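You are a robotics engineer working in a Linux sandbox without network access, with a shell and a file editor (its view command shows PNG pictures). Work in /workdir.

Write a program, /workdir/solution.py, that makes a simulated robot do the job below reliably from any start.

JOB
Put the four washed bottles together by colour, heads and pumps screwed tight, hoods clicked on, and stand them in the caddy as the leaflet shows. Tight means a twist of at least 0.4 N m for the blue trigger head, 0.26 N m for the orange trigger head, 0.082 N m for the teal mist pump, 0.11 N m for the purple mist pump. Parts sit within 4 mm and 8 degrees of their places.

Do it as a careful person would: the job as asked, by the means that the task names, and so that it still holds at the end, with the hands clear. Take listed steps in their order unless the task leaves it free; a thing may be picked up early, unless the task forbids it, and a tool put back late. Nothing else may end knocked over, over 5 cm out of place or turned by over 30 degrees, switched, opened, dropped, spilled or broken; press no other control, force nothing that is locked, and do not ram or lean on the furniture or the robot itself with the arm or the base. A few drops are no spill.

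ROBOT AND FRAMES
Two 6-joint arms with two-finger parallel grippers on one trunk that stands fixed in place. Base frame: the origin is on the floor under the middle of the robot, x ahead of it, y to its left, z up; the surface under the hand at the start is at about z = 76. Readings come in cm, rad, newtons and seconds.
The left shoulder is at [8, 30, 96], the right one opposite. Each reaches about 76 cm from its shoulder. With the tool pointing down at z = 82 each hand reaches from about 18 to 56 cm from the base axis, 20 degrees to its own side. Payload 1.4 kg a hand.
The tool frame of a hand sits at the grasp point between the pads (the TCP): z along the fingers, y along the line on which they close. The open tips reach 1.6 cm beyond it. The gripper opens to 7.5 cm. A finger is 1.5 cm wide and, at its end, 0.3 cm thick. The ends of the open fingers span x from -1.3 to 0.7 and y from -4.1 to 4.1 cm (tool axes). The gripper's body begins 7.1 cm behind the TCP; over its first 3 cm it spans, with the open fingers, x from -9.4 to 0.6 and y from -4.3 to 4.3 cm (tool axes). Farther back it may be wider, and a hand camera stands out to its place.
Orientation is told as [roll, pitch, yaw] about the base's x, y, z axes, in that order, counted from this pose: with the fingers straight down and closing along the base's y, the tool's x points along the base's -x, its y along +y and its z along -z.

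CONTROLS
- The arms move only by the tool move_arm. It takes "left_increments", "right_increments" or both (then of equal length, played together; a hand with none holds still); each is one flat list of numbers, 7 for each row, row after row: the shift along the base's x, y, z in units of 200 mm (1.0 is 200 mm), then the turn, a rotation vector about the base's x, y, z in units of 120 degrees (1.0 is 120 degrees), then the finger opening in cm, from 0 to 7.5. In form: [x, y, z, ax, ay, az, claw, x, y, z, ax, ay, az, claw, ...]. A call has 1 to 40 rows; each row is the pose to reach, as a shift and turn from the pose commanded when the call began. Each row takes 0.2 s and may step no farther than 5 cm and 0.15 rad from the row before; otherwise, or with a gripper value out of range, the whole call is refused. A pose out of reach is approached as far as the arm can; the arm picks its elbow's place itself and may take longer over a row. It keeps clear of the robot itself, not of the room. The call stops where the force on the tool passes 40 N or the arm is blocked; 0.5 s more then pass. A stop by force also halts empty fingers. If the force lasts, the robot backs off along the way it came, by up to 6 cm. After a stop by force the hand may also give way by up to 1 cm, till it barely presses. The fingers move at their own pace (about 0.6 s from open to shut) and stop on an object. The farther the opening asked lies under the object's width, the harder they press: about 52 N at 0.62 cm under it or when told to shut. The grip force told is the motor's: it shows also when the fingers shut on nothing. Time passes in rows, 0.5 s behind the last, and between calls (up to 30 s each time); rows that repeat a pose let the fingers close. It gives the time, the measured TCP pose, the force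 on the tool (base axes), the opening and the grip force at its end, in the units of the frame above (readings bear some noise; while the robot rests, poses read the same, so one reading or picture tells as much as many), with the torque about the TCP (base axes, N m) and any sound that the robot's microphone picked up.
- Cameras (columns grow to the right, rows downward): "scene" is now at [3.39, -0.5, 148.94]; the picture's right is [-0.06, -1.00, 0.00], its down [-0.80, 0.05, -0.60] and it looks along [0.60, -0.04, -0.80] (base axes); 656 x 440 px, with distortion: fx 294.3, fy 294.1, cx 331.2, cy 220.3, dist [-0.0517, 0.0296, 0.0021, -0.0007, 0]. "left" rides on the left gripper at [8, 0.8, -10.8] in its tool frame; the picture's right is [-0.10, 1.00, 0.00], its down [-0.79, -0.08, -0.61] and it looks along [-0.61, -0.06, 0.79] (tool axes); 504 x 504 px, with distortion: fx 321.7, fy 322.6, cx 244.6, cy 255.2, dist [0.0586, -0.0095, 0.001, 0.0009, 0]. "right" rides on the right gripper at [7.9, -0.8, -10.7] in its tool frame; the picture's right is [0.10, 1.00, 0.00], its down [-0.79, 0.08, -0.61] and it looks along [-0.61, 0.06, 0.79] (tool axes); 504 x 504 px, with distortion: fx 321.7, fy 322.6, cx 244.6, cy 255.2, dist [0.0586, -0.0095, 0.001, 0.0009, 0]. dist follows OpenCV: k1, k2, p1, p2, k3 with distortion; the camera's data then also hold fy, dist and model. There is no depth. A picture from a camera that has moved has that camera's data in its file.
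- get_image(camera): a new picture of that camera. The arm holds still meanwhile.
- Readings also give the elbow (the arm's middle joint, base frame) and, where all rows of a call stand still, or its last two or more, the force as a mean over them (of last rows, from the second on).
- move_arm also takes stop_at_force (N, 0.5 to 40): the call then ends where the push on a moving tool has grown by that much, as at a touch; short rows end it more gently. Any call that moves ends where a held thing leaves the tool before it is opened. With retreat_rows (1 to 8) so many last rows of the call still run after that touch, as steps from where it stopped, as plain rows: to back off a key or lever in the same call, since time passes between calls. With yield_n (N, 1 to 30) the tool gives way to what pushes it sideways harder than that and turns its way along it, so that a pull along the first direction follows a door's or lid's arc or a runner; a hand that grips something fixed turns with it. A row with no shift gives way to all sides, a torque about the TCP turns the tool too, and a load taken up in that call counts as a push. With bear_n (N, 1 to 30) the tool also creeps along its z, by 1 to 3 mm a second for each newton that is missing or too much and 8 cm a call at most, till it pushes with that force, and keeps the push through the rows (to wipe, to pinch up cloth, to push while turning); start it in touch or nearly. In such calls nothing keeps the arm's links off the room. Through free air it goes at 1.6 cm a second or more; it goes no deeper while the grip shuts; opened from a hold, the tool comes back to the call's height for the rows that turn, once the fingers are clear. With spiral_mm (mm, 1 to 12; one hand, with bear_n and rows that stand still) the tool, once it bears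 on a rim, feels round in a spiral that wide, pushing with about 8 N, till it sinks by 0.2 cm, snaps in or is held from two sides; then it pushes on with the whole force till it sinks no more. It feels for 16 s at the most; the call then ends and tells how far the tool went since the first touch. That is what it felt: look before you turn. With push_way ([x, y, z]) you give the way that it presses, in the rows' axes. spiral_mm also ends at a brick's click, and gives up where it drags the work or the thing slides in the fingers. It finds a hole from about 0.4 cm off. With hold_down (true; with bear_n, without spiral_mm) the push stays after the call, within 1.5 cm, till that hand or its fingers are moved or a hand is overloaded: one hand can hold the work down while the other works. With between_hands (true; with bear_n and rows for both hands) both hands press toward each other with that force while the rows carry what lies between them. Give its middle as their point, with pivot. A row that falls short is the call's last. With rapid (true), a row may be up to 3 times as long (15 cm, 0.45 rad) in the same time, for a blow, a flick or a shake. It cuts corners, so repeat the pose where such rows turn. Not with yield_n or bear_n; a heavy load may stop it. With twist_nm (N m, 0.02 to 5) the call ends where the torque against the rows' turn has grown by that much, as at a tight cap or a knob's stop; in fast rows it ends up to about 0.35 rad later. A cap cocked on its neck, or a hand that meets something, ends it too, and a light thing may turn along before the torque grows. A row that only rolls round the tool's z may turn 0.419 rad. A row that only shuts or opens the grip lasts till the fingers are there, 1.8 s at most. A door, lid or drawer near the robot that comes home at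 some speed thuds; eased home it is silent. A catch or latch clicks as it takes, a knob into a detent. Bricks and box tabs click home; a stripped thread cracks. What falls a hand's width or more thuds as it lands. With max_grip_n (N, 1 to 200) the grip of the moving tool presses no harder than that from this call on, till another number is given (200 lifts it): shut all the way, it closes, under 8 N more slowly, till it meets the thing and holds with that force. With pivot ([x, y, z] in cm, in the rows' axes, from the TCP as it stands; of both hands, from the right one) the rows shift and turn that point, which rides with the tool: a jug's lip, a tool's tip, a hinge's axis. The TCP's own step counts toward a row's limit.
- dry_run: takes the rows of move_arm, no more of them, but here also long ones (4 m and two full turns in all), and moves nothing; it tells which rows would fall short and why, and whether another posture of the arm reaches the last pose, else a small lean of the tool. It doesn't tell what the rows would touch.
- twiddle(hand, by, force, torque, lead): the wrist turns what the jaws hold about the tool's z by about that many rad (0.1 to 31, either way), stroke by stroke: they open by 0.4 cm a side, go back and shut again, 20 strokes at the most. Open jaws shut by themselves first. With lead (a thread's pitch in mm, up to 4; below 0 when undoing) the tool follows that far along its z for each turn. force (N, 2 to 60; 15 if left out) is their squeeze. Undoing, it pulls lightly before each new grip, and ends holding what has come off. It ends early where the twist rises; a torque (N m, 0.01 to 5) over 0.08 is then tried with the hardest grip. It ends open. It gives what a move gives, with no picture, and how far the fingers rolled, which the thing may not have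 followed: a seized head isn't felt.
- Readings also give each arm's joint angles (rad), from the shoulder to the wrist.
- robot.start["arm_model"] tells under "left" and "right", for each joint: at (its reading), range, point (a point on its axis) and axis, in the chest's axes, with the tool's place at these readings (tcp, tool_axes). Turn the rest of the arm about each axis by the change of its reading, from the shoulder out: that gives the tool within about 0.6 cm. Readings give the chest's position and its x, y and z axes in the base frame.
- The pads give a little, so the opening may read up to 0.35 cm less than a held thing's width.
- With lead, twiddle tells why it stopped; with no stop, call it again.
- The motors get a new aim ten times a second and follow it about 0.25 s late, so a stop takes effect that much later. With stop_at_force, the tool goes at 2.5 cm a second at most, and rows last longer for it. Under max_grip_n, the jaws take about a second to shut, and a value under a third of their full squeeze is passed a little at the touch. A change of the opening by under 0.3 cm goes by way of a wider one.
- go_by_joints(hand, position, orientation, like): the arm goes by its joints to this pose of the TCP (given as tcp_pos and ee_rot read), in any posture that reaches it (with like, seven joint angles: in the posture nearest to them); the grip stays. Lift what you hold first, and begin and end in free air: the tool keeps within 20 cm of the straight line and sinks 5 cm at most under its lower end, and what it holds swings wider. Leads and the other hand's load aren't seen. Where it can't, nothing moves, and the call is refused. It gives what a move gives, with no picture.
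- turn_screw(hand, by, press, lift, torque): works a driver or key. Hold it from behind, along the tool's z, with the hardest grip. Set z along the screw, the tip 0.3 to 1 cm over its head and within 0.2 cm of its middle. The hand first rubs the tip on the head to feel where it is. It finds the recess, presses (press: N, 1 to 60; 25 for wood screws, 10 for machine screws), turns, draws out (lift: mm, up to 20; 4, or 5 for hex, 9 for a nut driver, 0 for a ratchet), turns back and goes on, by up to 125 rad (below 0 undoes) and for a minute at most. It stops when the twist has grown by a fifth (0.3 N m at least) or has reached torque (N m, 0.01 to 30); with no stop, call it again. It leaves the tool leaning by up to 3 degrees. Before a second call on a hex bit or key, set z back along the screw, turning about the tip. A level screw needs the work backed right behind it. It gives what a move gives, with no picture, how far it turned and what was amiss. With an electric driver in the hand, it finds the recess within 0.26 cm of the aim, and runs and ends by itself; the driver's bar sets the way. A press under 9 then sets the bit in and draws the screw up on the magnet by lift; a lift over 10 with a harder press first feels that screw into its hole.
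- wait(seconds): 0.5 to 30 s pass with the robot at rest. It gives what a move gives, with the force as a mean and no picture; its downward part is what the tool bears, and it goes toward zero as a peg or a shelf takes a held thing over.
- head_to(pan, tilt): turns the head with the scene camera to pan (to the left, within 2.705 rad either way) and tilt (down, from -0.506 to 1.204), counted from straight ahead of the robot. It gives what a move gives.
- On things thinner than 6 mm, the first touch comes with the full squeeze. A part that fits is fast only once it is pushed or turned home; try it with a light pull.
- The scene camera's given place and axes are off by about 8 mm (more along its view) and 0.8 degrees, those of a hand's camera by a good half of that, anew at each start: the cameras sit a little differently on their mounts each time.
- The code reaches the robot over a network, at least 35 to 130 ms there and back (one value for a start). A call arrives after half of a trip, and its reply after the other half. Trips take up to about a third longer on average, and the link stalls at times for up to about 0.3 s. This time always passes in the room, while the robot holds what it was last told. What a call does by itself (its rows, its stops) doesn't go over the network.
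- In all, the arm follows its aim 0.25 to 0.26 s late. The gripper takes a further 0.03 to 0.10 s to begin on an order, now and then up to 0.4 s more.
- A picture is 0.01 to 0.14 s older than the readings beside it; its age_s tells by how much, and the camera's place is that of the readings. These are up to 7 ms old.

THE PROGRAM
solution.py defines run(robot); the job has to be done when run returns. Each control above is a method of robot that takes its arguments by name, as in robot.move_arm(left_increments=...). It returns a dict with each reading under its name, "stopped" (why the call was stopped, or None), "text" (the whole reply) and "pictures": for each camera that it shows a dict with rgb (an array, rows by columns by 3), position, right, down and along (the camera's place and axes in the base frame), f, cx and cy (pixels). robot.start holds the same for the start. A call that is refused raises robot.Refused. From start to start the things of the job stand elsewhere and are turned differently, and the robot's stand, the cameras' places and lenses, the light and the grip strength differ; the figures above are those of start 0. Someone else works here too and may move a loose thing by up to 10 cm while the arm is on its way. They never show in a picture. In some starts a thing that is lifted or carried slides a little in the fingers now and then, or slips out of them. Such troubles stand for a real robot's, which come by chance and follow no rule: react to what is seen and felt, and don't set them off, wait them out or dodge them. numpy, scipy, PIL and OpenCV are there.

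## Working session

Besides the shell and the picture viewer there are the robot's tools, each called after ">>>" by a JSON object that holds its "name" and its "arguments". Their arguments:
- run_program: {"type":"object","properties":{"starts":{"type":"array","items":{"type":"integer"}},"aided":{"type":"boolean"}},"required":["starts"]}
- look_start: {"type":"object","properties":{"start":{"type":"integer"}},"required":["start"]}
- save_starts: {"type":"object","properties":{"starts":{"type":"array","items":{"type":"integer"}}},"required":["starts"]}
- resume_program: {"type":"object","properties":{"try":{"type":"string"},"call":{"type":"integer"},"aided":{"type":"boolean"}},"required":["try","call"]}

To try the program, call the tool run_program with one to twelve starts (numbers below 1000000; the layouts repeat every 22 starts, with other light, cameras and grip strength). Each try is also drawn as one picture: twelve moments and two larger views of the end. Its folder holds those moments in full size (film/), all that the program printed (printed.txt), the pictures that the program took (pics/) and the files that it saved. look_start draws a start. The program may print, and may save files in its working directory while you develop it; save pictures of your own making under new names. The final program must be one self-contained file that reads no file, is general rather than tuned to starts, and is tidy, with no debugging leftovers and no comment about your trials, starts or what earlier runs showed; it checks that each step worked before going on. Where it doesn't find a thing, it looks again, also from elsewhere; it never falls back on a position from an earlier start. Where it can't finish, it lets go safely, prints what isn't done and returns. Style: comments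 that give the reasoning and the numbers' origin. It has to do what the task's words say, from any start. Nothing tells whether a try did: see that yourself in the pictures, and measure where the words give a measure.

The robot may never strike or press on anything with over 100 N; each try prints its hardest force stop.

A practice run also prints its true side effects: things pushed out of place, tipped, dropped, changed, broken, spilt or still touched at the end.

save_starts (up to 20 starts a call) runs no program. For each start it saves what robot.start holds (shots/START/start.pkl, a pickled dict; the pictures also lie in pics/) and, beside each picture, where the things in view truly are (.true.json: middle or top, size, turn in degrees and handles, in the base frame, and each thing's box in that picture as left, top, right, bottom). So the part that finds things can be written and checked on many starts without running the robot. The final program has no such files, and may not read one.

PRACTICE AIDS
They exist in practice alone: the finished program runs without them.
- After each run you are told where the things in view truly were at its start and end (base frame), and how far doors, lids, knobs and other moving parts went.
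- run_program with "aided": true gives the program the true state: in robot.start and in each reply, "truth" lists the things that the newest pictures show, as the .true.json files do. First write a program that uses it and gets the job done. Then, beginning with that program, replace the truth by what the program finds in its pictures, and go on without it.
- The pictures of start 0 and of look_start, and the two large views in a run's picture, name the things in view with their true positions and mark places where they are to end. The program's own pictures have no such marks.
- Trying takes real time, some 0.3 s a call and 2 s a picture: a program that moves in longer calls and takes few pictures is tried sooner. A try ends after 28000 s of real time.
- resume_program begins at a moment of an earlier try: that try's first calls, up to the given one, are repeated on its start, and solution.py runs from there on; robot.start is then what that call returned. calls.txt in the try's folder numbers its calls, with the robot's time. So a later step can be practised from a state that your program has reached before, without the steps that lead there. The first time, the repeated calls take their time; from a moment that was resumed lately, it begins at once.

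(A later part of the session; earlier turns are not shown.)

```bash
cd /workdir; cat src/f_cell.py src/k_job.py
```

```text
# ---------------------------------------------------------------------------------------------
# The robot and what is known of the things round it
# ---------------------------------------------------------------------------------------------

FULL_OPEN = 7.5
SHUT = 0.1  # empty fingers read 0.0, and 0.23 on a tube
PARKED = np.array([-0.9, -0.2, 1.7, 1.0, 1.57, 0.0])  # raised and swung aside, off the scene camera's view
# The plate that carries the arms, with the margin that the robot keeps from it, both shoulders
# and the camera mast, in the base frame.
PLATE = (17.4, 86.2)  # its front and its top
TRUNK = Shape([Solid(box((-12, PLATE[0]), (-45, 45), (70, PLATE[1])))]
              + [Solid(lathe([(radius, 70), (radius, top)], centre, 10))
                 for centre, radius, top in (((6, 30), 7, 101), ((6, -30), 7, 101), ((-3, 0), 7, 160))])
# The finger racks fill the foot of a hand camera's picture from side to side.
FINGER_RACKS = Shape([Solid(box((-9, 1), (-12, 12), (-9, -6.3)))])


class Thing:
    """A loose part. A bottle's kinds grow as further parts go on it."""

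    def __init__(self, colour, kind):
        self.colour, self.kinds = colour, (kind,)
        self.pose = None
        self.missing, self.inspected, self.stationed = True, False, False
        self.tight = self.clicked = False
        self.pushes = 0

    def __str__(self):
        return f"{self.colour} {'bottle' if len(self.kinds) > 1 else self.kinds[0]}"

    @property
    def shape(self):
        return model(self.colour, self.kinds, self.tight)

    @property
    def middle(self):
        return at(self.pose, self.shape.centre)

    @property
    def standing(self):
        return self.pose[2, 2] > 0.99

    @property
    def round(self):
        return self.shape.round


class Arm(Calibration):
    def __init__(self, hand, base):
        super().__init__(hand, base)
        self.claw = FULL_OPEN  # the opening last asked for
        self.held = self.grip = None  # the thing in the fingers and its pose in the tool frame
        self.pick = None  # the grasp that the fingers are in or about to take
        self.snagged = False  # a thing has slid off its grasp, but is still caught in the fingers
        self.refuge = None  # while the hand is among things: a pose that it can go straight back to

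    def read(self, reply):
        def value(name):
            return np.array(reply[f'{self.hand}_{name}'], float)
        self.reading = pose(value('tcp_pos'), Rotation.from_euler('xyz', value('ee_rot')).as_matrix()) @ TOOL_DOWN
        self.q = np.delete(value('joint angles'), 2)
        self.opening = float(value('opening'))
        self.force, self.torque = value('ft_force'), value('torque')
        self.moved_to(self.q)
        self.locate()

    def locate(self):
        self.pose = self.tool(self.q)
        if self.held:
            self.held.pose = self.pose @ self.grip

    @property
    def load(self):
        return (self.held.shape, self.grip) if self.held else None

    @property
    def parked(self):
        return abs(self.q - PARKED).max() < 0.1

    def shapes(self, q=None, opening=None):
        """The arm as an obstacle."""
        joints, T = self.body(self.q if q is None else q)
        motor = joints[3] + np.outer([3.5, 9], self.motor_way(joints))
        links = [(joints[0], joints[1], 4.5), (joints[1], joints[2], 4), (joints[2], joints[3], 3.8), (*motor, 3.8)]
        found = [(rod(round(norm(b - a)), radius), pose(a, swing(UP, unit(b - a)))) for a, b, radius in links]
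        return found + fingers(T, self.opening if opening is None else opening) + [(PALM, T), (CAMERA_BODY[self.hand], T)]

    def motor_way(self, joints):
        """The side bend's motor stands off the wrist point along that joint's axis."""
        across = unit(np.cross(joints[..., 1, :] - joints[..., 0, :], joints[..., 2, :] - joints[..., 1, :]))
        return np.cross(unit(joints[..., 3, :] - joints[..., 2, :]), across)


@lru_cache(None)
def rod(length, radius):
    return Shape([Solid(lathe([(radius, -1), (radius, length + 1)], sides=8))])


class Cell:
    """Moves the arms, takes pictures, and keeps the poses of arms and things in the kit frame."""

    def __init__(self, robot):
        self.robot = robot
        self.things = [Thing(colour, kind) for colour, closure in CLOSURE.items()
                       for kind in ('body', closure, 'hood')[:3 if closure == 'pump' else 2]]
        self.mats = dict.fromkeys(('scene', *SIDE), np.float32([0.16, -0.29, 4.3]))  # each camera's last view of the mat
        self.wary = False  # something is lost, and may stand anywhere
        self.arms = {hand: Arm(hand, HOME) for hand in SIDE}
        self.read(robot.start)

    def read(self, reply):
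        self.reply = reply
        for arm in self.arms.values():
            arm.read(reply)
        self.listen(reply)
        for arm in self.arms.values():
            if arm.held and arm.opening < max(SHUT, arm.pick.width - 0.6):
                thing, arm.held, arm.snagged = arm.held, None, arm.opening > SHUT
                thing.missing = True
                raise Failed(f'the {thing} slipped in the fingers')

    def listen(self, reply):
        """A hood snaps as it takes, and pops if it comes loose again."""
        misters = [t for t in self.things if 'pump' in t.kinds[1:] and t.pose is not None]
        for sound in re.findall('snap|pop', reply['text'].partition('heard:')[2]) if misters else ():
            nearest = min(misters, key=lambda t: min(norm(t.middle - arm.pose[:3, 3]) for arm in self.arms.values()))
            nearest.clicked = sound == 'snap'

    def note(self, *what):  # DEV
        pass  # DEV

    def other(self, arm):
        return self.arms[OTHER[arm.hand]]

    def free_arms(self):
        return [arm for arm in self.arms.values() if not arm.held]

    def holder(self, thing):
        return next((arm for arm in self.arms.values() if arm.held is thing), None)

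    def part(self, colour, kind):
        """That part, or None once it is on its bottle."""
        return next((t for t in self.things if (t.colour, t.kinds[0]) == (colour, kind)), None)

    @property
    def base(self):
        return self.arms['left'].base

    def loose(self, *without):
        return [(t.shape, t.pose) for t in self.things if t.pose is not None and t not in without]

    def scenery(self, *without):
        """The furniture and the things that are in no hand."""
        return FIXTURES + self.loose(*without, *(arm.held for arm in self.arms.values()))

    def move(self, arm, steps, **options):
        """One call of move_arm; each of the steps is a shift in cm and a turn in rad."""
        rows = np.c_[np.array(steps) / np.repeat([20, 120 * DEG], 3), np.full(len(steps), arm.claw)]
        try:
            reply = self.robot.move_arm(**{f'{arm.hand}_increments': rows.ravel().tolist()}, **options)
        except self.robot.Refused as reason:
            raise Failed(f'the robot refused a move: {reason}')
        self.read(reply)

    def play(self, arm, postures, **options):
        """Runs through postures, one a row. Returns why the robot stopped, or None."""
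        last, poses = arm.reading, forward(arm.hand, postures)
        while len(poses):
            # A call ends before half a turn, where its rotation vectors would flip.
            steps = step_between(last, poses[:40], last[:3, 3])
            count = int(np.argmax(np.r_[norm(steps[:, 3:], axis=1) > 2.9, True]))
            self.move(arm, steps[:count], **options)
            if self.reply['stopped'] or 'out of reach' in self.reply['text']:
                return self.reply['stopped'] or 'out of reach'
            last, poses = poses[count - 1], poses[count:]

    def follow(self, arm, path, speed=1.0, **options):
        """Follows a dense path of postures. At speed 1 a row goes 3.5 cm or 0.12 rad, well inside
        the rows' limits; the first and last rows are shorter, so as not to fling what is held."""
        path = np.vstack([arm.q, path])
        T = forward(arm.hand, path)
        turns = norm(rotvec(T[1:, :3, :3] @ np.swapaxes(T[:-1, :3, :3], 1, 2)), axis=1)
        effort = np.max([norm(np.diff(T[:, :3, 3], axis=0), axis=1) / 3.5, turns / 0.12,
                         abs(np.diff(path, axis=0)).max(1) / 0.16], 0)
        effort = np.r_[0, np.cumsum(effort + 1e-9)] / speed
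        steps = np.r_[0.5, np.ones(max(0, int(np.ceil(effort[-1])) - 1)), 0.5]
        stops = np.cumsum(steps) / steps.sum() * effort[-1]
        return self.play(arm, np.transpose([np.interp(stops, effort, joint) for joint in path.T]), **options)

    def line(self, arm, T, speed=0.35, partly=False, **options):
        """Moves the tool straight to T or, if partly will do, as far as it reaches."""
        path = arm.posture(blend(arm.pose, T, np.linspace(0, 1, 25)[1:]))
        count = np.argmax(np.r_[leeway(path) < min(0, leeway(arm.q)) - 0.02, True])
        if count < len(path) and not partly:
            raise Failed(f'the {arm.hand} arm cannot go straight there')
        return self.follow(arm, path[:count], speed, **options) if count else None

    def settle(self, arm, T, tolerance=0.1, point=(0, 0, 0)):
        """The soft joints stop short; rows count from the last command, so asking for the rest
        helps. A joint that breaks loose tends to overshoot, hence not all of the rest. What counts
        is the place of a point given in the tool frame. It does not insist against a force."""
        for part in (0.9, 0.7, 0.7, 0.7):
            pivot = at(arm.pose, point)
            error = step_between(arm.pose, T, pivot)
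            if norm(error[:3]) < tolerance and norm(error[3:]) < 0.8 * DEG or norm(arm.force) > 15:
                break
            self.line(arm, nudged(arm.pose, part * error, pivot), partly=True)

    def jaws(self, arm, opening, force=200):
        arm.claw = float(np.clip(opening, 0, FULL_OPEN))
        self.move(arm, [[0] * 6], max_grip_n=force)

    def picture(self, camera):
        reply = self.robot.get_image(camera=camera)
        self.listen(reply)
        return reply['pictures'][camera]

    def hand_view(self, arm):
        """A picture from a hand. The furniture in it tells where that hand truly is."""
        view = View(self.picture(arm.hand), arm.pose @ arm.mount)
        tool = inv(arm.mount)
        view.robot = [(s, T, 0.12) for s, T in fingers(tool, arm.opening) + [(FINGER_RACKS, tool)]]
        blockers = [(s, T, 0.2) for s, T in self.loose() + self.other(arm).shapes()]
        pivot = arm.pose[:3, 3]
        doubt = 1.5 * arm.doubt(arm.q, pivot)
        tries = 4 if np.trace(doubt[:3, :3]) > 0.3 else 1
        fit = max((Fit([view], LANDMARKS, pivot, doubt, blockers) for _ in range(tries)), key=lambda f: f.support)
        self.note('text', f'kit {arm.hand[0]} n{fit.count} sup{fit.support:.2f}', fit.step * [1, 1, 1, 57, 57, 57], 'doubt', np.sqrt(np.diag(doubt / 1.5)) * [1, 1, 1, 57, 57, 57])
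        if fit.support > 0.6 and fit.count > 50:
            arm.learn(arm.q, inv(fit.move) @ arm.pose, fit.weight / 2, pivot)
            arm.locate()
        view.pose = arm.pose @ arm.mount
        self.dress(view, [self.other(arm)])
        self.mats[arm.hand] = view.find_mat([(s, T, 0.3) for s, T in FURNITURE + self.loose()], self.mats[arm.hand])
        return view

    def dress(self, view, arms):
        """Notes which parts of the robot stand in a view's way."""
        view.robot += [(s, inv(view.pose) @ T, 0.3) for arm in arms for s, T in arm.shapes()]

    def scene_view(self):
        picture = self.picture('scene')
        view = View(picture, self.base @ camera_pose(picture))
        self.dress(view, self.arms.values())
        blockers = [(s, T, 0.2) for s, T in self.loose()]
        fit = max((Fit([view], LANDMARKS, view.pose[:3, 3], spread(0.8, 0.8), blockers) for _ in range(2)),
                  key=lambda f: f.support)
        if fit.support > 0.6:
            view.pose = inv(fit.move) @ view.pose
        self.mats['scene'] = view.find_mat([(s, T, 0.3) for s, T in FURNITURE + self.loose()], self.mats['scene'])
        return view

    def find_kit(self):
        """Finds the caddy and its surroundings anywhere in front of the robot, and so the robot's
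        place in the kit frame. The bench is level, which leaves x, y and the turn."""
        picture = self.picture('scene')
        view = View(picture, camera_pose(picture))
        self.dress(view, self.arms.values())
        best = None
        for x, y in itertools.product((42, 49, 56), (-19, -12, -5, 2, 9)):
            kit = pose([x, y, 0])
            for cover in (spread([3, 3, 0.6], [0.6, 0.6, 2]), spread(0.6, 0.6)):
                fit = Fit([view], [(s, kit @ T) for s, T in LANDMARKS], at(kit, 78 * UP), cover)
                kit = fit.move @ kit
            if best is None or fit.support > best[0]:
                best = fit.support, kit
        if best[0] < 0.7:
            return False
        camera = inv(best[1]) @ view.pose
        turn = spin(2, rotvec(best[1][:3, :3].T)[2])
        base = shifted(turn, (camera[:3, 3] - at(turn, view.pose[:3, 3])) * [1, 1, 0])
        self.arms = {hand: Arm(hand, base) for hand in SIDE}
        self.read(self.reply)
        return True

    def find_fingers(self, arm):
        """A hand camera sits up to a centimetre from its nominal place; the open fingers show how."""
        view = View(self.picture(arm.hand), MOUNT[arm.hand])
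        roots = [(Shape([Solid(box((-9.4, 1.5), (-9, 9), (-9, -5)))]), HOME, 0)]
        fit = max((Fit([view], fingers(HOME, arm.opening), view.pose[:3, 3], spread(0.45, 0.4), roots, 3)
                   for _ in range(4)), key=lambda f: f.support)
        arm.mount = inv(fit.move) @ view.pose
        return fit.support > 0.85


# ---------------------------------------------------------------------------------------------
# The job
# ---------------------------------------------------------------------------------------------

def press(cell, arm, bottle, forces):
    """A hood snaps on at 8 to 10 N."""
    for force in forces:
        if not bottle.clicked:
            touch_down(cell, arm, force)


def put_hood(cell, hood, bottle):
    """Sets a hood over its pump and, if it is held from straight above, presses it on."""
    arm, goal = fetch_for(cell, hood, bottle, HOOD_SEAT, 2.5, twisting=4)
    T = bring(cell, arm, goal, 2.5, bottle, exactly=not arm.pick.twists)
    creep(cell, arm, shifted(T, 1.0 * UP))
    cell.settle(arm, shifted(T, 0.8 * UP))
    press(cell, arm, bottle, (6, 12, 16) if arm.pick.twists else (3,))
    if not bottle.clicked and (inv(bottle.pose) @ hood.pose)[2, 3] > HOOD_SEAT + 0.9:
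        raise Failed(f'the {hood} does not go over its pump')
    bottle.kinds += ('hood',)
    cell.things.remove(hood)
    arm.held = bottle
    arm.grip = inv(arm.pose) @ bottle.pose
    let_go(cell, arm)


def click_hood(cell, bottle):
    """A hood that is held a little askew does not snap, or pops off again. Let go, it rights itself
    under the fingertips."""
    tools, opening, found = turned(pose((bottle.shape.high[2] + FINGERTIP) * UP) @ TOOL_DOWN), np.full(24, 0.8), []
    for arm in cell.arms.values() if bottle.standing and not cell.holder(bottle) else ():
        T = bottle.pose @ tools
        leeways, gap = reachable(arm, T, opening, 3), room(arm, T, opening, opening, 0, standing_by(cell, arm, bottle))
        usable = np.flatnonzero((leeways > 0.08) & (gap > 0.3))
        found += [(comfort(arm, T[i], leeways[i], gap[i]), arm, tools[i]) for i in usable]
    if not found:
        return restation(cell, bottle)
    _, arm, tool = max(found, key=lambda f: f[0])
    approach(cell, arm, bottle, lambda: bottle.pose @ tool, opening[0])
    come_in(cell, arm, backed(bottle.pose @ tool, 0.7))
    press(cell, arm, bottle, (6, 12, 16, 20))
    retreat(cell, arm)
    if not bottle.clicked:
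        raise Failed(f'the hood of the {bottle} does not click on')


def place_in_caddy(bottle):
    """The leaflet shows both nozzles pointing to the left."""
    return pose([0, HOLES[bottle.colour][0], CADDY_FLOOR]) @ spin(2, np.pi / 2)


def stowed(bottle):
    """The job allows 4 mm and 8 degrees. A hole leaves its bottle only 1 mm of play, so one that
    looks down in it is in its place; the nozzle's turn is seen to about 2 degrees."""
    T = inv(place_in_caddy(bottle)) @ bottle.pose
    return norm(T[:3, 3]) < 0.6 and T[2, 2] > np.cos(5 * DEG) and (bottle.round or T[0, 0] > np.cos(5 * DEG))


def stow(cell, bottle):
    T, depth = place_in_caddy(bottle), CADDY_TOP - CADDY_FLOOR
    arm, goal = fetch(cell, bottle, Goal(turned(T) if bottle.round else T, depth + 0.6))
    T = bring(cell, arm, goal, depth + 0.6, exactly=True)
    cell.line(arm, shifted(T, 0.3 * UP), stop_at_force=12)
    touch_down(cell, arm, 4)
    if bottle.pose[2, 3] > CADDY_FLOOR + depth / 3:  # caught on the hole's rim
        cell.move(arm, [[0] * 6] * 4, bear_n=10, push_way=[0, 0, -1], spiral_mm=4)
        cell.note('text', 'SPIRAL', bottle.pose[:3, 3])
        touch_down(cell, arm, 4)
    sight(cell, arm, None)
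    if bottle.pose[2, 3] > CADDY_FLOOR + depth / 3:
        raise Failed(f'the {bottle} does not go into its hole')
    let_go(cell, arm)
    if not cell.other(arm).parked:
        see_resting(cell, cell.other(arm), bottle, look(cell, cell.other(arm)))
    if not stowed(bottle):
        raise Failed(f'the {bottle} does not stand right in the caddy')


def next_step(cell, colour):
    """What is to be done next for one colour: a description, the function and its things."""
    bottle, closure, hood = (cell.part(colour, kind) for kind in ('body', CLOSURE[colour], 'hood'))
    for thing in filter(None, (bottle, closure, hood)):
        if thing.missing:
            return f'find the {thing}', give_up, thing
    if closure:
        return f'screw the {closure} on', start_thread if on_neck(closure, bottle) else insert, closure, bottle
    if not bottle.tight:
        return f'tighten the {colour} {CLOSURE[colour]}', tighten, bottle
    if hood:
        return f'put the {hood} on', put_hood, hood, bottle
    if 'hood' in bottle.kinds and not bottle.clicked:
        return f'click the {colour} hood on', click_hood, bottle
    if cell.holder(bottle) or not stowed(bottle):
        return f'stand the {bottle} in the caddy', stow, bottle


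def give_up(_, thing):
    raise Failed(f'the {thing} is nowhere to be seen')


def get_ready(cell):
    """Raises the hands out of the head's view, and finds the furniture and the hand cameras' places."""
    for arm in cell.arms.values():
        cell.line(arm, shifted(arm.pose, max(0, 97.5 - arm.pose[2, 3]) * UP), 1)
        cell.follow(arm, densely([arm.q, PARKED]))
    for pan, tilt in ((None, None), (0, 0.9), (-0.3, 0.9), (0.3, 0.9), (0, 0.65)):
        if pan is not None:
            cell.read(cell.robot.head_to(pan=pan, tilt=tilt))
        if cell.find_kit():
            break
    else:
        raise Failed('the caddy is nowhere to be seen')
    for arm in cell.arms.values():
        any(cell.find_fingers(arm) for _ in range(3))


def work(cell):
    """Takes the colours in the leaflet's order, pumps before heads. After three failures with one
    it goes on to the others and comes back, since one thing may lie in another's way."""
    failures, in_a_row, checked = dict.fromkeys(CLOSURE, 0), 0, False
    while True:
        left = [colour for colour in CLOSURE if failures[colour] < 12 and next_step(cell, colour)]
        if checked and not left:
            return
        colour = min(left, key=lambda c: failures[c] // 3, default=None)
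        try:
            for arm in cell.arms.values():
                retreat(cell, arm) if in_a_row else None
                if arm.snagged:
                    unload(cell, arm)
                if arm.held and (arm.held.colour != colour or in_a_row > 1):
                    set_aside(cell, arm)
            if colour:
                find_missing(cell)
                what, step, *things = next_step(cell, colour) or (None, None)
                cell.note('text', 'STEP', what)
                step and step(cell, *things)
            else:
                look_over(cell)
            in_a_row, checked = 0, not colour
        except Failed as reason:
            print(f'{reason}; trying again')
            cell.note('text', 'FAILED', reason)
            in_a_row += 1
            for c in [colour] if colour else failures:
                failures[c] += 1
            checked = in_a_row > 40


def look_over(cell):
    """A last look at the caddy, with the hands clear afterwards."""
    view = look_at(cell, cell.free_arms(), area((-3, 3), (-13, 13)) + 6 * UP, 30)
    for bottle in cell.things if view else ():
        if not bottle.missing and stowed(bottle):
            level(bottle)
            bottle.missing = not refit(cell, bottle, [view], resting(bottle, 0.15, 3), least=0.55)
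    park(cell, *cell.arms.values())


def run(robot):
    cell = Cell(robot)
    try:
        get_ready(cell)
        survey(cell, cell.things, overview(cell))
        work(cell)
    except Failed as reason:
        print(reason)
    undone = [step[0] for step in (next_step(cell, colour) for colour in CLOSURE) if step]
    print('Not done: ' + ', '.join(undone) if undone else 'All four bottles stand finished in the caddy.')
```

```bash
cd /workdir; cat src/g_plan.py
```

```text
# ---------------------------------------------------------------------------------------------
# Room for an arm, and ways through it
# ---------------------------------------------------------------------------------------------

@lru_cache(None)
def probes(hand):
    """Points over a hand, the way each moves as the fingers open, and the margin each keeps.
    They lie closest at the fingertips; the margin grows with their spacing."""
    groups = [(PALM.skin(1.5), 0), (CAMERA_BODY[hand].skin(1.2), 0)]
    for side, shape in FINGERS.items():
        groups += [(solid.skin(spacing), side) for solid, spacing in zip(shape.solids, (0.4, 0.8, 1.2))]
    points = np.vstack([p for p, _ in groups])
    sides = np.concatenate([np.full(len(p), side) for p, side in groups])
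    return points, np.outer(sides, [0, 0.5, 0]), np.clip(-0.07 * (points[:, 2] + 1), 0, 0.7)


def hand_points(hand, T, opening):
    points, slide, margin = probes(hand)
    return carry(T, points + np.multiply.outer(opening, slide)), margin


def gaps(points, obstacles, reach, floor=True):
    flat = points.reshape(-1, 3)
    found = np.minimum(flat[:, 2] - ground(flat, 0.2), reach) if floor else np.full(len(flat), float(reach))
    low, high = flat.min(0) - reach, flat.max(0) + reach
    for shape, T in obstacles:
        corners = carry(T, shape.corners)
        if (corners.max(0) > low).all() and (corners.min(0) < high).all():
            found = np.minimum(found, shape.gap(T, flat, reach))
    return found.reshape(points.shape[:-1])


def limb_clearance(arm, q, opening, obstacles):
    """Balls stand for the wrist, the motor beside it and the forearm."""
    joints = arm.body(q)[0]
    wrist, bend, elbow, way = joints[:, 3], joints[:, 2], joints[:, 1], arm.motor_way(joints)
    balls = [wrist + k * way for k in (0, 4, 6.5)] + [(wrist + bend) / 2 + 4 * way]
    balls += [bend + k * (elbow - bend) for k in (0, 0.2, 0.4, 0.6)]
    return np.minimum(gaps(np.stack(balls, 1), obstacles, 6.3).min(-1) - 4.3, off_trunk(arm, q, opening))


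def clearance(arm, q, opening, obstacles, load=None):
    """The least distance, up to 2 cm, of the arm from obstacles and bench in each of the postures q.
    load is a held shape with its pose in the tool frame."""
    T = arm.tool(q)
    points, margin = hand_points(arm.hand, T, opening)
    least = np.minimum((gaps(points, obstacles, 2.7) - margin).min(-1), limb_clearance(arm, q, opening, obstacles))
    if load:
        least = np.minimum(least, gaps(carry(T @ load[1], load[0].skin(0.7)), obstacles, 2).min(-1))
    return least


def extremes(T, opening):
    """The outermost corners of fingers and camera: enough for quick tests of many tool poses."""
    corners = np.array([[-0.6, 0.2, 1.4], [0.7, 0.2, 1.4], [-9.2, 2.4, -5.4], [0.9, 2.4, -5.4]])
    corners = corners + np.multiply.outer(opening, [[0, 0.5, 0]])
    corners[..., 2:, 1] = np.maximum(corners[..., 2:, 1], 4.4)  # the palm
    camera = [[x, y, z] for x, z in ((10.1, -11.2), (8.7, -9.3), (7.9, -12.9)) for y in (-2, 2)]
    camera = np.broadcast_to(camera, corners.shape[:-2] + (6, 3))
    return carry(T, np.concatenate([corners, corners * [1, -1, 1], camera], -2))


def above_bench(T, opening):
    points = extremes(T, opening)
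    return (points[..., 2] - ground(points)).min(-1)


def off_trunk(arm, q, opening):
    """The robot keeps off itself by its own readings, so this test does without the calibration."""
    return gaps(extremes(forward(arm.hand, q), opening), [(TRUNK, HOME)], 2, False).min(-1)


def densely(waypoints):
    """A path through postures in steps of about a centimetre at the hand."""
    return np.vstack([np.linspace(a, b, int(norm((b - a) * [45, 45, 35, 25, 18, 10])) + 2)
                      for a, b in zip(waypoints, waypoints[1:])])


def find_path(arm, start, goal, opening, obstacles, load, margin, ceiling):
    """A way between two postures that keeps a margin from obstacles: straight if it can be, else
    lifted by as little as will do, else by way of a random posture. Near its ends it may be as tight
    as they are; away from them the hand stays more than ceiling above the bench."""
    def clear(waypoints):
        path = densely(waypoints)
        count, T = np.arange(len(path)), arm.tool(path)
        height, aside = above_bench(T, opening), norm(T[:, None, :2, 3] - T[[0, -1], :2, 3], axis=2)
        if (height < np.minimum(ceiling, (height[[0, -1]] + 1.2 * aside).min(1) - 2)).any():
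            return None
        need = np.minimum(margin, np.minimum(ends[0] + 0.06 * margin * count, ends[1] + 0.06 * margin * count[::-1]) - 0.15)
        for part in (count[3::6], count):
            if len(part) and (clearance(arm, path[part], opening, obstacles, load) < need[part]).any():
                return None
        return path

    def raised(q, height):
        for back in np.linspace(0, 1, 6):  # the higher it goes, the less far the arm reaches
            T = arm.tool(q)
            inward = unit((arm.body(q)[0][0] - T[:3, 3]) * [1, 1, 0])
            lifted = arm.posture(shifted(T, height * (UP + back * inward)))
            if leeway(lifted) > 0.05:
                return lifted
        return q + [0, -0.02 * height, 0, 0, 0, 0]

    def choices():
        yield [start, goal]
        for height in (3, 6, 10, 15, 20):
            first, last, middle = (raised(q, height) for q in (start, goal, (start + goal) / 2))
            yield from ([start, middle, goal], [start, first, goal], [start, last, goal],
                        [start, first, last, goal], [start, first, raised((first + last) / 2, 5), last, goal])
        for k in range(150):
            first, last = raised(start, RNG.uniform(0, 14)), raised(goal, RNG.uniform(0, 14))
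            middle = first + RNG.uniform(0.2, 0.8) * (last - first) + RNG.normal(0, 0.15 + k / 400, 6)
            if leeway(middle) > 0.05:
                yield [start, first, middle, last, goal] if k % 3 else [start, middle, goal]

    ends = clearance(arm, np.array([start, goal]), opening, obstacles, load)
    return next((path for path in map(clear, choices()) if path is not None), None)


TALLEST = 16.5  # a finished bottle or a head in the rack stands no higher above the bench


def surroundings(cell, arm):
    return FIXTURES + cell.loose(arm.held) + cell.other(arm).shapes()


def standing_by(cell, arm, *without):
    """What stands round an arm once the other one is parked."""
    return cell.scenery(*without) + cell.other(arm).shapes(PARKED)


def travel(cell, arm, goal):
    """While something is lost it may stand anywhere, so the hand then goes over the top if it can."""
    for margin, ceiling in [(1.2, TALLEST)] * cell.wary + [(1.2, 0), (0.4, 0)]:
        path = find_path(arm, arm.q, goal, arm.opening, surroundings(cell, arm), arm.load, margin, ceiling)
        if path is not None:
            break
    else:
        raise Failed(f'no clear way for the {arm.hand} arm')
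    arm.refuge = None
    stopped = cell.follow(arm, path, 0.4 if margin < 1 else 0.7 if arm.held else 1)
    if stopped:
        raise Failed(f'the {arm.hand} arm stopped on its way: {stopped}')


def retreat(cell, arm):
    """Takes a hand back from among things, letting go of whatever it has not properly taken."""
    if arm.pick and not arm.held and not arm.snagged:
        cell.jaws(arm, max(arm.pick.opening, arm.opening))
        arm.pick = None
    refuge, arm.refuge = arm.refuge, None
    if refuge is not None:
        cell.line(arm, refuge, partly=True, stop_at_force=25)


def park(cell, *arms):
    for arm in arms:
        if not arm.parked:
            travel(cell, arm, PARKED)


# ---------------------------------------------------------------------------------------------
# Choosing a grasp that works both where a thing is and where it is to go
# ---------------------------------------------------------------------------------------------

BACK = 4.5  # the straight part of an approach or retreat


class Grasps:
    """Random grasps round the axis of a shape at pose T: tool (the tool's pose in the shape's
    frame), the width between the pads, the opening to come in with, and a merit. They keep off
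    the bench there and at some pose of the goal. A grasp's lean is the angle between the fingers
    and the way down the axis."""

    def __init__(self, shape, T, count, goal=None, handles=None):
        usable = [h for h in shape.handles if (handles is None or h[0] in handles) and (goal is None or goal.allows(h[0]))]
        chosen = RNG.integers(len(usable), size=count)
        what, low, high, self.width = (np.array(column)[chosen] for column in zip(*usable))
        frame = np.where((what == 'nozzle')[:, None, None], NOZZLE, HOME)
        self.opening = np.minimum(self.width + RNG.choice([0.6, 0.9, 1.4, 2.2], count), FULL_OPEN)
        z, way, up = RNG.uniform(low, high), RNG.choice([-1, 1], count), (T[2, :3] @ frame[:, :3, :3]).T
        # On a lying handle the fingers close about level and come from above.
        turn, lean = np.where(abs(up[2]) < 0.7, [
            np.arctan2(up[1], up[0]) + RNG.normal(size=count) * RNG.choice([0.06, 0.4], count),
            np.arccos(up[2].clip(-1, 1)) + RNG.uniform(-1.4, 1.4, count)
        ], [RNG.uniform(0, 2 * np.pi, count),
            RNG.uniform(0, 2, count) * (RNG.random(count) > 0.04) + (np.pi - 2) * (up[2] < 0)])
        turn += (what == 'tube') * RNG.normal(0, 0.6, count)  # a tube stands off the mat
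        turn = np.where(np.isin(what, ('shroud', 'nozzle')), np.round(turn / np.pi) * np.pi, turn)  # flat sides
        lean = lean * (goal is None or not goal.from_above)
        contact = np.c_[RNG.uniform(-0.7, 0.1, count) * abs(np.sin(lean)), np.zeros(count), RNG.uniform(-1.2, 0.9, count)]
        self.tool = (frame @ pose(np.outer(z, UP)) @ spin(2, turn) @ spin(1, lean) @ spin(2, np.pi * (way < 0))
                     @ TOOL_DOWN @ pose(-contact))
        # Few grasps on a low thing clear the bench by chance, so the pads slide up till they do.
        for rest in [T] + ([goal.poses[RNG.integers(len(goal.poses), size=count)]] if goal else []):
            placed = rest @ self.tool
            short = np.clip(RNG.uniform(0.22, 0.45, count) - above_bench(placed, self.opening), 0, 3)
            self.tool = self.tool @ pose(short[:, None] * placed[:, 2, :3] * [1, 0, 1])
        # A round handle touches a pad along a line. The longer that is, the less the thing can
        # swivel; the deeper inside the pad, the less a small error matters.
        on_handle = inv(frame) @ self.tool
        line = np.float32(on_handle[:, 2, 3:] + np.linspace(-2.4, 2.4, 25))
        x, ahead = (line * np.float32(row[:, 2:3]) + np.float32(row[:, 3:]) for row in inv(on_handle).swapaxes(0, 1)[[0, 2]])
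        depth = reduce(np.minimum, (1.4 - ahead, 0.7 - x, 0.77 * (x + 0.6) + 0.64 * (1.4 - ahead), x + 1.9, ahead + 2.6))
        depth[(line < low[:, None]) | (line > high[:, None])] = 0
        length, depth = 0.2 * (depth > 0.1).sum(1), depth.max(1)
        self.merit = (0.6 * np.minimum(length, 2.2) + 2.5 * np.minimum(depth, 0.7)
                      - (what == 'neck') - (what == 'tube') * (1.5 - 0.2 * z) - 0.5 * (what == 'nozzle'))
        self.what, self.twists = what, (lean == 0) & np.isin(what, ('collar', 'hood') if shape.round else 'shroud')
        self.keep((length > 0.7) & (depth > 0.35))

    def keep(self, which):
        for name, column in vars(self).items():
            setattr(self, name, column[which])

    def fits(self, hand, shape, i):
        """How far the open fingers stay from the rest of the thing on their way in; below zero
        if they would hit it, or shut on anything but the handle."""
        def least(T, opening):
            points, margin = hand_points(hand, T, opening)
            return (gaps(points, [(shape, HOME)], 1.5, False) - margin / 2).min(-1)
        found = np.min([least(backed(self.tool[i], back), self.opening[i]) for back in (0, 1.2, 2.8)], 0)
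        return np.where(least(self.tool[i], self.width[i] + 0.2) < -0.03, -1, found)


def backed(T, by):
    return T @ pose([0, 0, -by])


def lift_needed(cell, thing, T):
    """How far a thing at pose T has to rise to come free, or None if something is over it."""
    if thing.kinds[0] in TUBE and T[2, 2] > 0.9 and T[2, 3] > 83:
        return TUBE[thing.kinds[0]] + 0.9  # it hangs by its tube in a rack or a neck
    if thing.kinds[0] == 'body' and in_caddy(T):
        return 5.0
    skin = carry(T, thing.shape.skin(0.4))
    rising = gaps(skin + np.arange(0, 13, 0.4)[:, None, None] * UP, cell.scenery(thing), 1, False)
    # It may brush along what it touches now, and a light touch on the way only nudges it.
    if (rising >= np.minimum(rising[0] - 0.1, 0)).all():
        return 3.0


def reachable(arm, T, opening, lift):
    """Leeway of the arm at tool poses T, backed off from them and lifted; -1 if the hand would
    meet the bench or the robot's own plate."""
    found = np.where(above_bench(T, opening) > 0.2, 9.0, -1)
    for other in (lambda A: A, lambda A: backed(A, BACK), lambda A: shifted(A, lift * UP)):
        i = np.flatnonzero(found > 0.03)
        poses = other(T[i])
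        x, _, z = np.moveaxis(extremes(inv(arm.base) @ poses, opening[i]), -1, 0)
        off_plate = ((x > PLATE[0] + 0.3) | (z > PLATE[1] + 0.3)).all(-1)
        found[i] = np.where(off_plate, np.minimum(found[i], leeway(arm.posture(poses))), -1)
    return found


def room(arm, T, opening, width, lift, obstacles):
    """Clearance of the open hand coming in to T, and of the shut one as it lifts."""
    found = np.full(len(T), 2.0)
    stages = [(backed(T, back), opening) for back in (0, 1.5, 3, BACK)]
    stages += [(shifted(T, by * UP), width) for by in np.linspace(0, lift, int(lift / 1.6) + 2)[1:]]
    for poses, jaws in stages:
        i = np.flatnonzero(found > 0.1)
        if len(i):
            found[i] = np.minimum(found[i], clearance(arm, arm.posture(poses[i]), jaws[i], obstacles))
    return found


def comfort(arm, T, leeways, gap):
    """The merit of tool poses. Across the body the readings err most, and a camera that looks
    upward sees no furniture to put that right."""
    across = -SIDE[arm.hand] * (inv(arm.base) @ T)[..., 1, 3]
    return (5 * np.minimum(leeways, 0.3) + 4 * np.minimum(gap, 0.4) + 0.7 * np.minimum(gap, 1)
            - 0.07 * np.maximum(across, 0) - 1.5 * ramp((T @ arm.mount)[..., 2, 2], -0.55, 0.1))


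class Pick:
    """One way to take a thing, and perhaps to put it somewhere."""

    def __init__(self, arm, grasps, i, lift, merit):
        self.arm, self.lift, self.merit, self.goal = arm, lift, merit, None
        for name in ('tool', 'width', 'opening', 'what', 'twists'):
            setattr(self, name, getattr(grasps, name)[i])


def batches(order, size=120, most=2400):
    return [order[k:k + size] for k in range(0, min(len(order), most), size)]


def find_picks(arm, shape, T, lift, obstacles, grasps, wanted=60):
    """The best grasps that can take a shape from pose T."""
    if not len(grasps.tool):
        return []
    tools, picks = T @ grasps.tool, []
    leeways = reachable(arm, tools, grasps.opening, lift)
    hopes = grasps.merit + comfort(arm, tools, leeways, above_bench(tools, grasps.opening))
    order = np.argsort(-hopes - RNG.uniform(0, 1, len(tools)))
    for i in batches(order[leeways[order] > 0.06]):
        i = i[clearance(arm, arm.posture(tools[i]), grasps.opening[i], obstacles) > 0.1]
        if len(i):
            gap = grasps.fits(arm.hand, shape, i)
            i, gap = i[gap > 0.15], gap[gap > 0.15]
        if len(i):
            gap = np.minimum(gap, room(arm, tools[i], grasps.opening[i], grasps.width[i], lift, obstacles))
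            merits = grasps.merit[i] + comfort(arm, tools[i], leeways[i], gap)
            picks += [Pick(arm, grasps, k, lift, merit) for k, merit in zip(i[gap > 0.15], merits[gap > 0.15])]
        if len(picks) >= wanted:
            break
    return sorted(picks, key=lambda p: -p.merit)


class Goal:
    """Poses at any of which a thing may be set down from drop cm above, with a merit for each. The
    work there may need the fingers straight from above, or gain by a grasp that can twist. For a
    mere stopover any handle will do."""

    def __init__(self, poses, drop, merits=0.0, from_above=False, twisting=0.0, stopover=False):
        self.poses, self.drop = poses.reshape(-1, 4, 4), drop
        self.merits = np.zeros(len(self.poses)) + merits
        self.from_above, self.twisting, self.stopover = from_above, twisting, stopover

    def allows(self, handle):
        return self.stopover or handle not in MAKESHIFT


def turned(T, count=24):
    """The poses T, each turned about its own z in even steps."""
    return (T.reshape(-1, 1, 4, 4) @ spin(2, np.arange(count) * 2 * np.pi / count)).reshape(-1, 4, 4)


def find_places(picks, goal, obstacles, least=1.0):
    """For each of one arm's picks, the best pose of the goal that it can set the thing at, and that
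    one's merit. least scales the margins that are asked for."""
    arm = picks[0].arm
    tools, openings, widths = (np.array([getattr(p, name) for p in picks]) for name in ('tool', 'opening', 'width'))
    T = (goal.poses[None] @ tools[:, None]).reshape(-1, 4, 4)
    grasp, place = np.divmod(np.arange(len(T)), len(goal.poses))
    leeways = reachable(arm, T, openings[grasp], goal.drop)
    order = np.argsort(-(comfort(arm, T, leeways, 0) + goal.merits[place] + RNG.uniform(0, 1, len(T))))
    best, merits = np.zeros(len(tools), int), np.full(len(tools), -np.inf)
    for k, i in enumerate(batches(order[leeways[order] > 0.11 * least])):
        if k > 5 and merits.max() > -np.inf:
            break
        for j, gap in zip(i, room(arm, T[i], openings[grasp[i]], widths[grasp[i]], goal.drop, obstacles)):
            merit = comfort(arm, T[j], leeways[j], gap) + goal.merits[place[j]]
            if gap > 0.2 * least and merit > merits[grasp[j]]:
                best[grasp[j]], merits[grasp[j]] = place[j], merit
    return goal.poses[best], merits


def serving(arm, grasps, poses, lift):
    """For each of some poses of a thing and each grasp, the arm's leeway there."""
    T = (poses[:, None] @ grasps.tool).reshape(-1, 4, 4)
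    return reachable(arm, T, np.tile(grasps.opening, len(poses)), lift).reshape(len(poses), -1)


def keep_serving(arm, grasps, goal, obstacles):
    """Grasps that reach none of a sample of the goal's poses are not worth a closer look."""
    grasps.keep(np.arange(min(len(grasps.tool), 90000 // min(len(goal.poses), 24))))
    if len(grasps.tool):
        some = goal.poses[RNG.permutation(len(goal.poses))[:90000 // len(grasps.tool)]]
        there = serving(arm, grasps, some, goal.drop).max(0)
        grasps.merit += 3 * np.minimum(there, 0.3) + goal.twisting * grasps.twists
        grasps.keep(there > 0.1)
    if len(goal.poses) == 1 and len(grasps.tool):
        grasps.keep(clearance(arm, arm.posture(goal.poses[0] @ grasps.tool), grasps.opening, obstacles) > 0.15)


def find_transfer(cell, thing, lift, goal):
    """The best Pick, with its goal pose, that takes a thing to the goal in one grasp, or None."""
    found = []
    for arm in cell.free_arms() if len(goal.poses) else ():
        obstacles = standing_by(cell, arm, thing)
        grasps = Grasps(thing.shape, thing.pose, 30000, goal)
        grasps.keep(reachable(arm, thing.pose @ grasps.tool, grasps.opening, lift) > 0.06)
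        keep_serving(arm, grasps, goal, obstacles)
        picks = find_picks(arm, thing.shape, thing.pose, lift, obstacles, grasps)
        for pick, place, merit in zip(picks, *find_places(picks, goal, obstacles)) if picks else ():
            pick.goal, pick.merit = place, pick.merit + merit
            found += [pick] * bool(merit > -np.inf)
    return max(found, key=lambda p: p.merit, default=None)


def find_route(cell, thing, goal):
    """The first Pick on a thing's way to the goal, and whether it leads right there. Failing
    that it leads to a place from which one more grasp does, or two more."""
    lift = lift_needed(cell, thing, thing.pose)
    for regrasps in range(3 if lift else 0):
        goal = stopovers(cell, thing, goal) if regrasps else goal
        pick = find_transfer(cell, thing, lift, goal)
        if pick:
            return pick, not regrasps
    return None, False


def find_place(cell, arm, goal):
    """The best pose of the goal for what an arm holds, or None."""
    arm.pick.tool = inv(arm.grip)
    if len(goal.poses) and goal.allows(arm.pick.what) and (not goal.from_above or angle(-arm.grip[:3, 2], UP) < 0.25):
        place, merit = find_places([arm.pick], goal, standing_by(cell, arm, arm.held), least=0.4)
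        return place[0] if merit[0] > -np.inf else None


def on_mat(cell, thing, count, attitudes):
    """Random poses on the mat, each with one of some attitudes (tilt and roll in degrees), and
    how far each stays from everything else."""
    tilt, roll = np.transpose(np.array(attitudes)[RNG.integers(len(attitudes), size=count)]) * DEG
    T = laid(thing.shape, np.c_[RNG.uniform(*zip(MAT_X, MAT_Y, (-np.pi, np.pi)), (count, 3)), tilt, roll, np.zeros(count)])
    # What lies may roll a little, so it stays farther from the mat's edge.
    corners, border = carry(T, thing.shape.corners[::3]), np.where(tilt > 0.1, 2.5, 0.5)
    T = T[ground(corners, -border[:, None]).min(1) == MAT_TOP]
    points = carry(T, thing.shape.skin(1.5))
    gap = np.minimum(gaps(points, cell.scenery(thing), 5, False), gaps(points, [(TRUNK, cell.base)], 5, False))
    # Under a rack there is room, but no way in from above.
    gap = np.minimum(gap, gaps(points * [1, 1, 0] + 84.2 * UP, [(PUMP_RACK, HOME), (HEAD_RACK, pose(-2.2 * UP))], 5, False)).min(1)
    return T[gap > 1.5], gap[gap > 1.5]


def attitudes(cell, thing):
    """How a thing rests by itself on the mat, as tilt and roll. A round one lies on any side: it
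    keeps its present roll, or takes one at which the fingers that hold it are level."""
    arm = cell.holder(thing)
    if not thing.round:
        rolls = [-90, 90]
    elif arm:
        rolls = np.arctan2(*arm.grip[1, :2]) / DEG + np.array([0, 180])
    else:
        rolls = [np.arctan2(thing.pose[2, 1], -thing.pose[2, 0]) / DEG]
    return [(102 if thing.kinds == ('head',) else 90, roll) for roll in rolls] + [(0, 0)] * (thing.kinds[0] not in TUBE)


def stopovers(cell, thing, goal=None):
    """Places to set a thing down from which a new grasp takes it on to the goal, the better the
    more easily. Standing is better than lying, since it cannot roll."""
    T, gap = on_mat(cell, thing, 1500, attitudes(cell, thing))
    T, gap = T[:250], gap[:250]
    merits = 0.4 * gap + 3 * np.maximum(T[:, 2, 2], 0) - 0.02 * norm(T[:, :3, 3] - thing.middle, axis=1)
    onward = np.full(len(T), float(goal is None))
    for arm in cell.arms.values() if goal and len(goal.poses) else ():
        for lying in np.unique(T[:, 2, :3].round(3), axis=0):
            alike = np.flatnonzero(norm(T[:, 2, :3] - lying, axis=1) < 0.01)
            grasps = Grasps(thing.shape, T[alike[0]], 6000, goal)
            grasps.keep(above_bench(T[alike[0]] @ grasps.tool, grasps.opening) > 0.2)
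            keep_serving(arm, grasps, goal, cell.scenery(thing))
            grasps.keep(np.argsort(-grasps.merit - RNG.uniform(0, 2, len(grasps.tool)))[:400])
            if len(grasps.tool):
                grasps.keep((grasps.fits(arm.hand, thing.shape, slice(None)) > 0.2) & ~np.isin(grasps.what, MAKESHIFT))
            if len(grasps.tool):
                ease = serving(arm, grasps, T[alike], 3)
                onward[alike] = np.maximum(onward[alike], (ease > 0.1).any(1) + np.minimum((ease > 0.2).mean(1), 0.3) * 4)
    return Goal(T[onward > 0], 3, (merits + 3 * onward)[onward > 0], stopover=True)


TOP_GRASP = {'pump': LOOSE['pump'] + 0.7, 'head': LOOSE['head'] + 4.4}  # the TCP above a bottle's bottom
MAT_STROKE = 3.4  # most of the wrist's roll


def unrolled(arm, T, grip):
    """Poses of a thing held with that grip, turned about its axis till the wrist's roll is in mid-range."""
    for _ in range(2):
        T = T @ spin(2, -SIDE[arm.hand] * arm.posture(T @ inv(grip))[..., 5])
    return T


def stations(cell, bottle):
    """Places all along the mat to stand a bottle at for work from straight above, by either hand
    through a whole stroke, with their merits, and whether the first is where it stands already."""
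    T, gap = on_mat(cell, bottle, 1200, [(0, 0)])
    obstacles = cell.scenery(bottle)
    stays = bottle.standing and abs(bottle.pose[2, 3] - ground(bottle.middle)) < 0.3 and not cell.holder(bottle)
    if stays:
        T, gap = np.r_[[bottle.pose], T], np.r_[gaps(carry(bottle.pose, bottle.shape.skin(1.5)), obstacles, 5, False).min(), gap]
    grip = inv(pose(TOP_GRASP[CLOSURE[bottle.colour]] * UP) @ TOOL_DOWN)
    merits = np.full(len(T), -np.inf)
    for arm in cell.arms.values():
        tools = unrolled(arm, T, grip)[:, None] @ spin(2, np.linspace(-1, 1, 5) * MAT_STROKE / 2) @ inv(grip)
        ease = np.minimum(leeway(arm.posture(tools)), leeway(arm.posture(backed(tools, BACK + 1.5)))).min(1)
        i = np.flatnonzero(ease > 0.1)[:120]
        if len(i):
            free = clearance(arm, arm.posture(tools[i].reshape(-1, 4, 4)), 4.5, obstacles).reshape(len(i), -1).min(1)
            # Farther from the bench's edge, a bottle that is knocked over stays on it.
            merit = (10 * np.minimum(ease[i], 0.25) + free + 0.3 * gap[i] - 0.01 * abs(T[i, 1, 3] + 3)
                     - 0.1 * np.maximum(BENCH_X[0] + 13 - T[i, 0, 3], 0))
            merits[i] = np.maximum(merits[i], np.where(free > 0.8, merit, -np.inf))
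    least = max(merits.max() - 1.5, 0)
    stays = stays and merits[0] > (0 if bottle.stationed else least - 0.6)
    if stays:
        merits[0] = max(merits[0], least - 0.6) + 2.5  # what moving it would cost
    order = np.argsort(-merits)[:np.sum(merits > least)]
    best = order[np.sort(np.unique(T[order, 1, 3] // 5, return_index=True)[1])]
    if not len(best):
        raise Failed(f'no place to work on the {bottle}')
    return T[best], merits[best], stays
```

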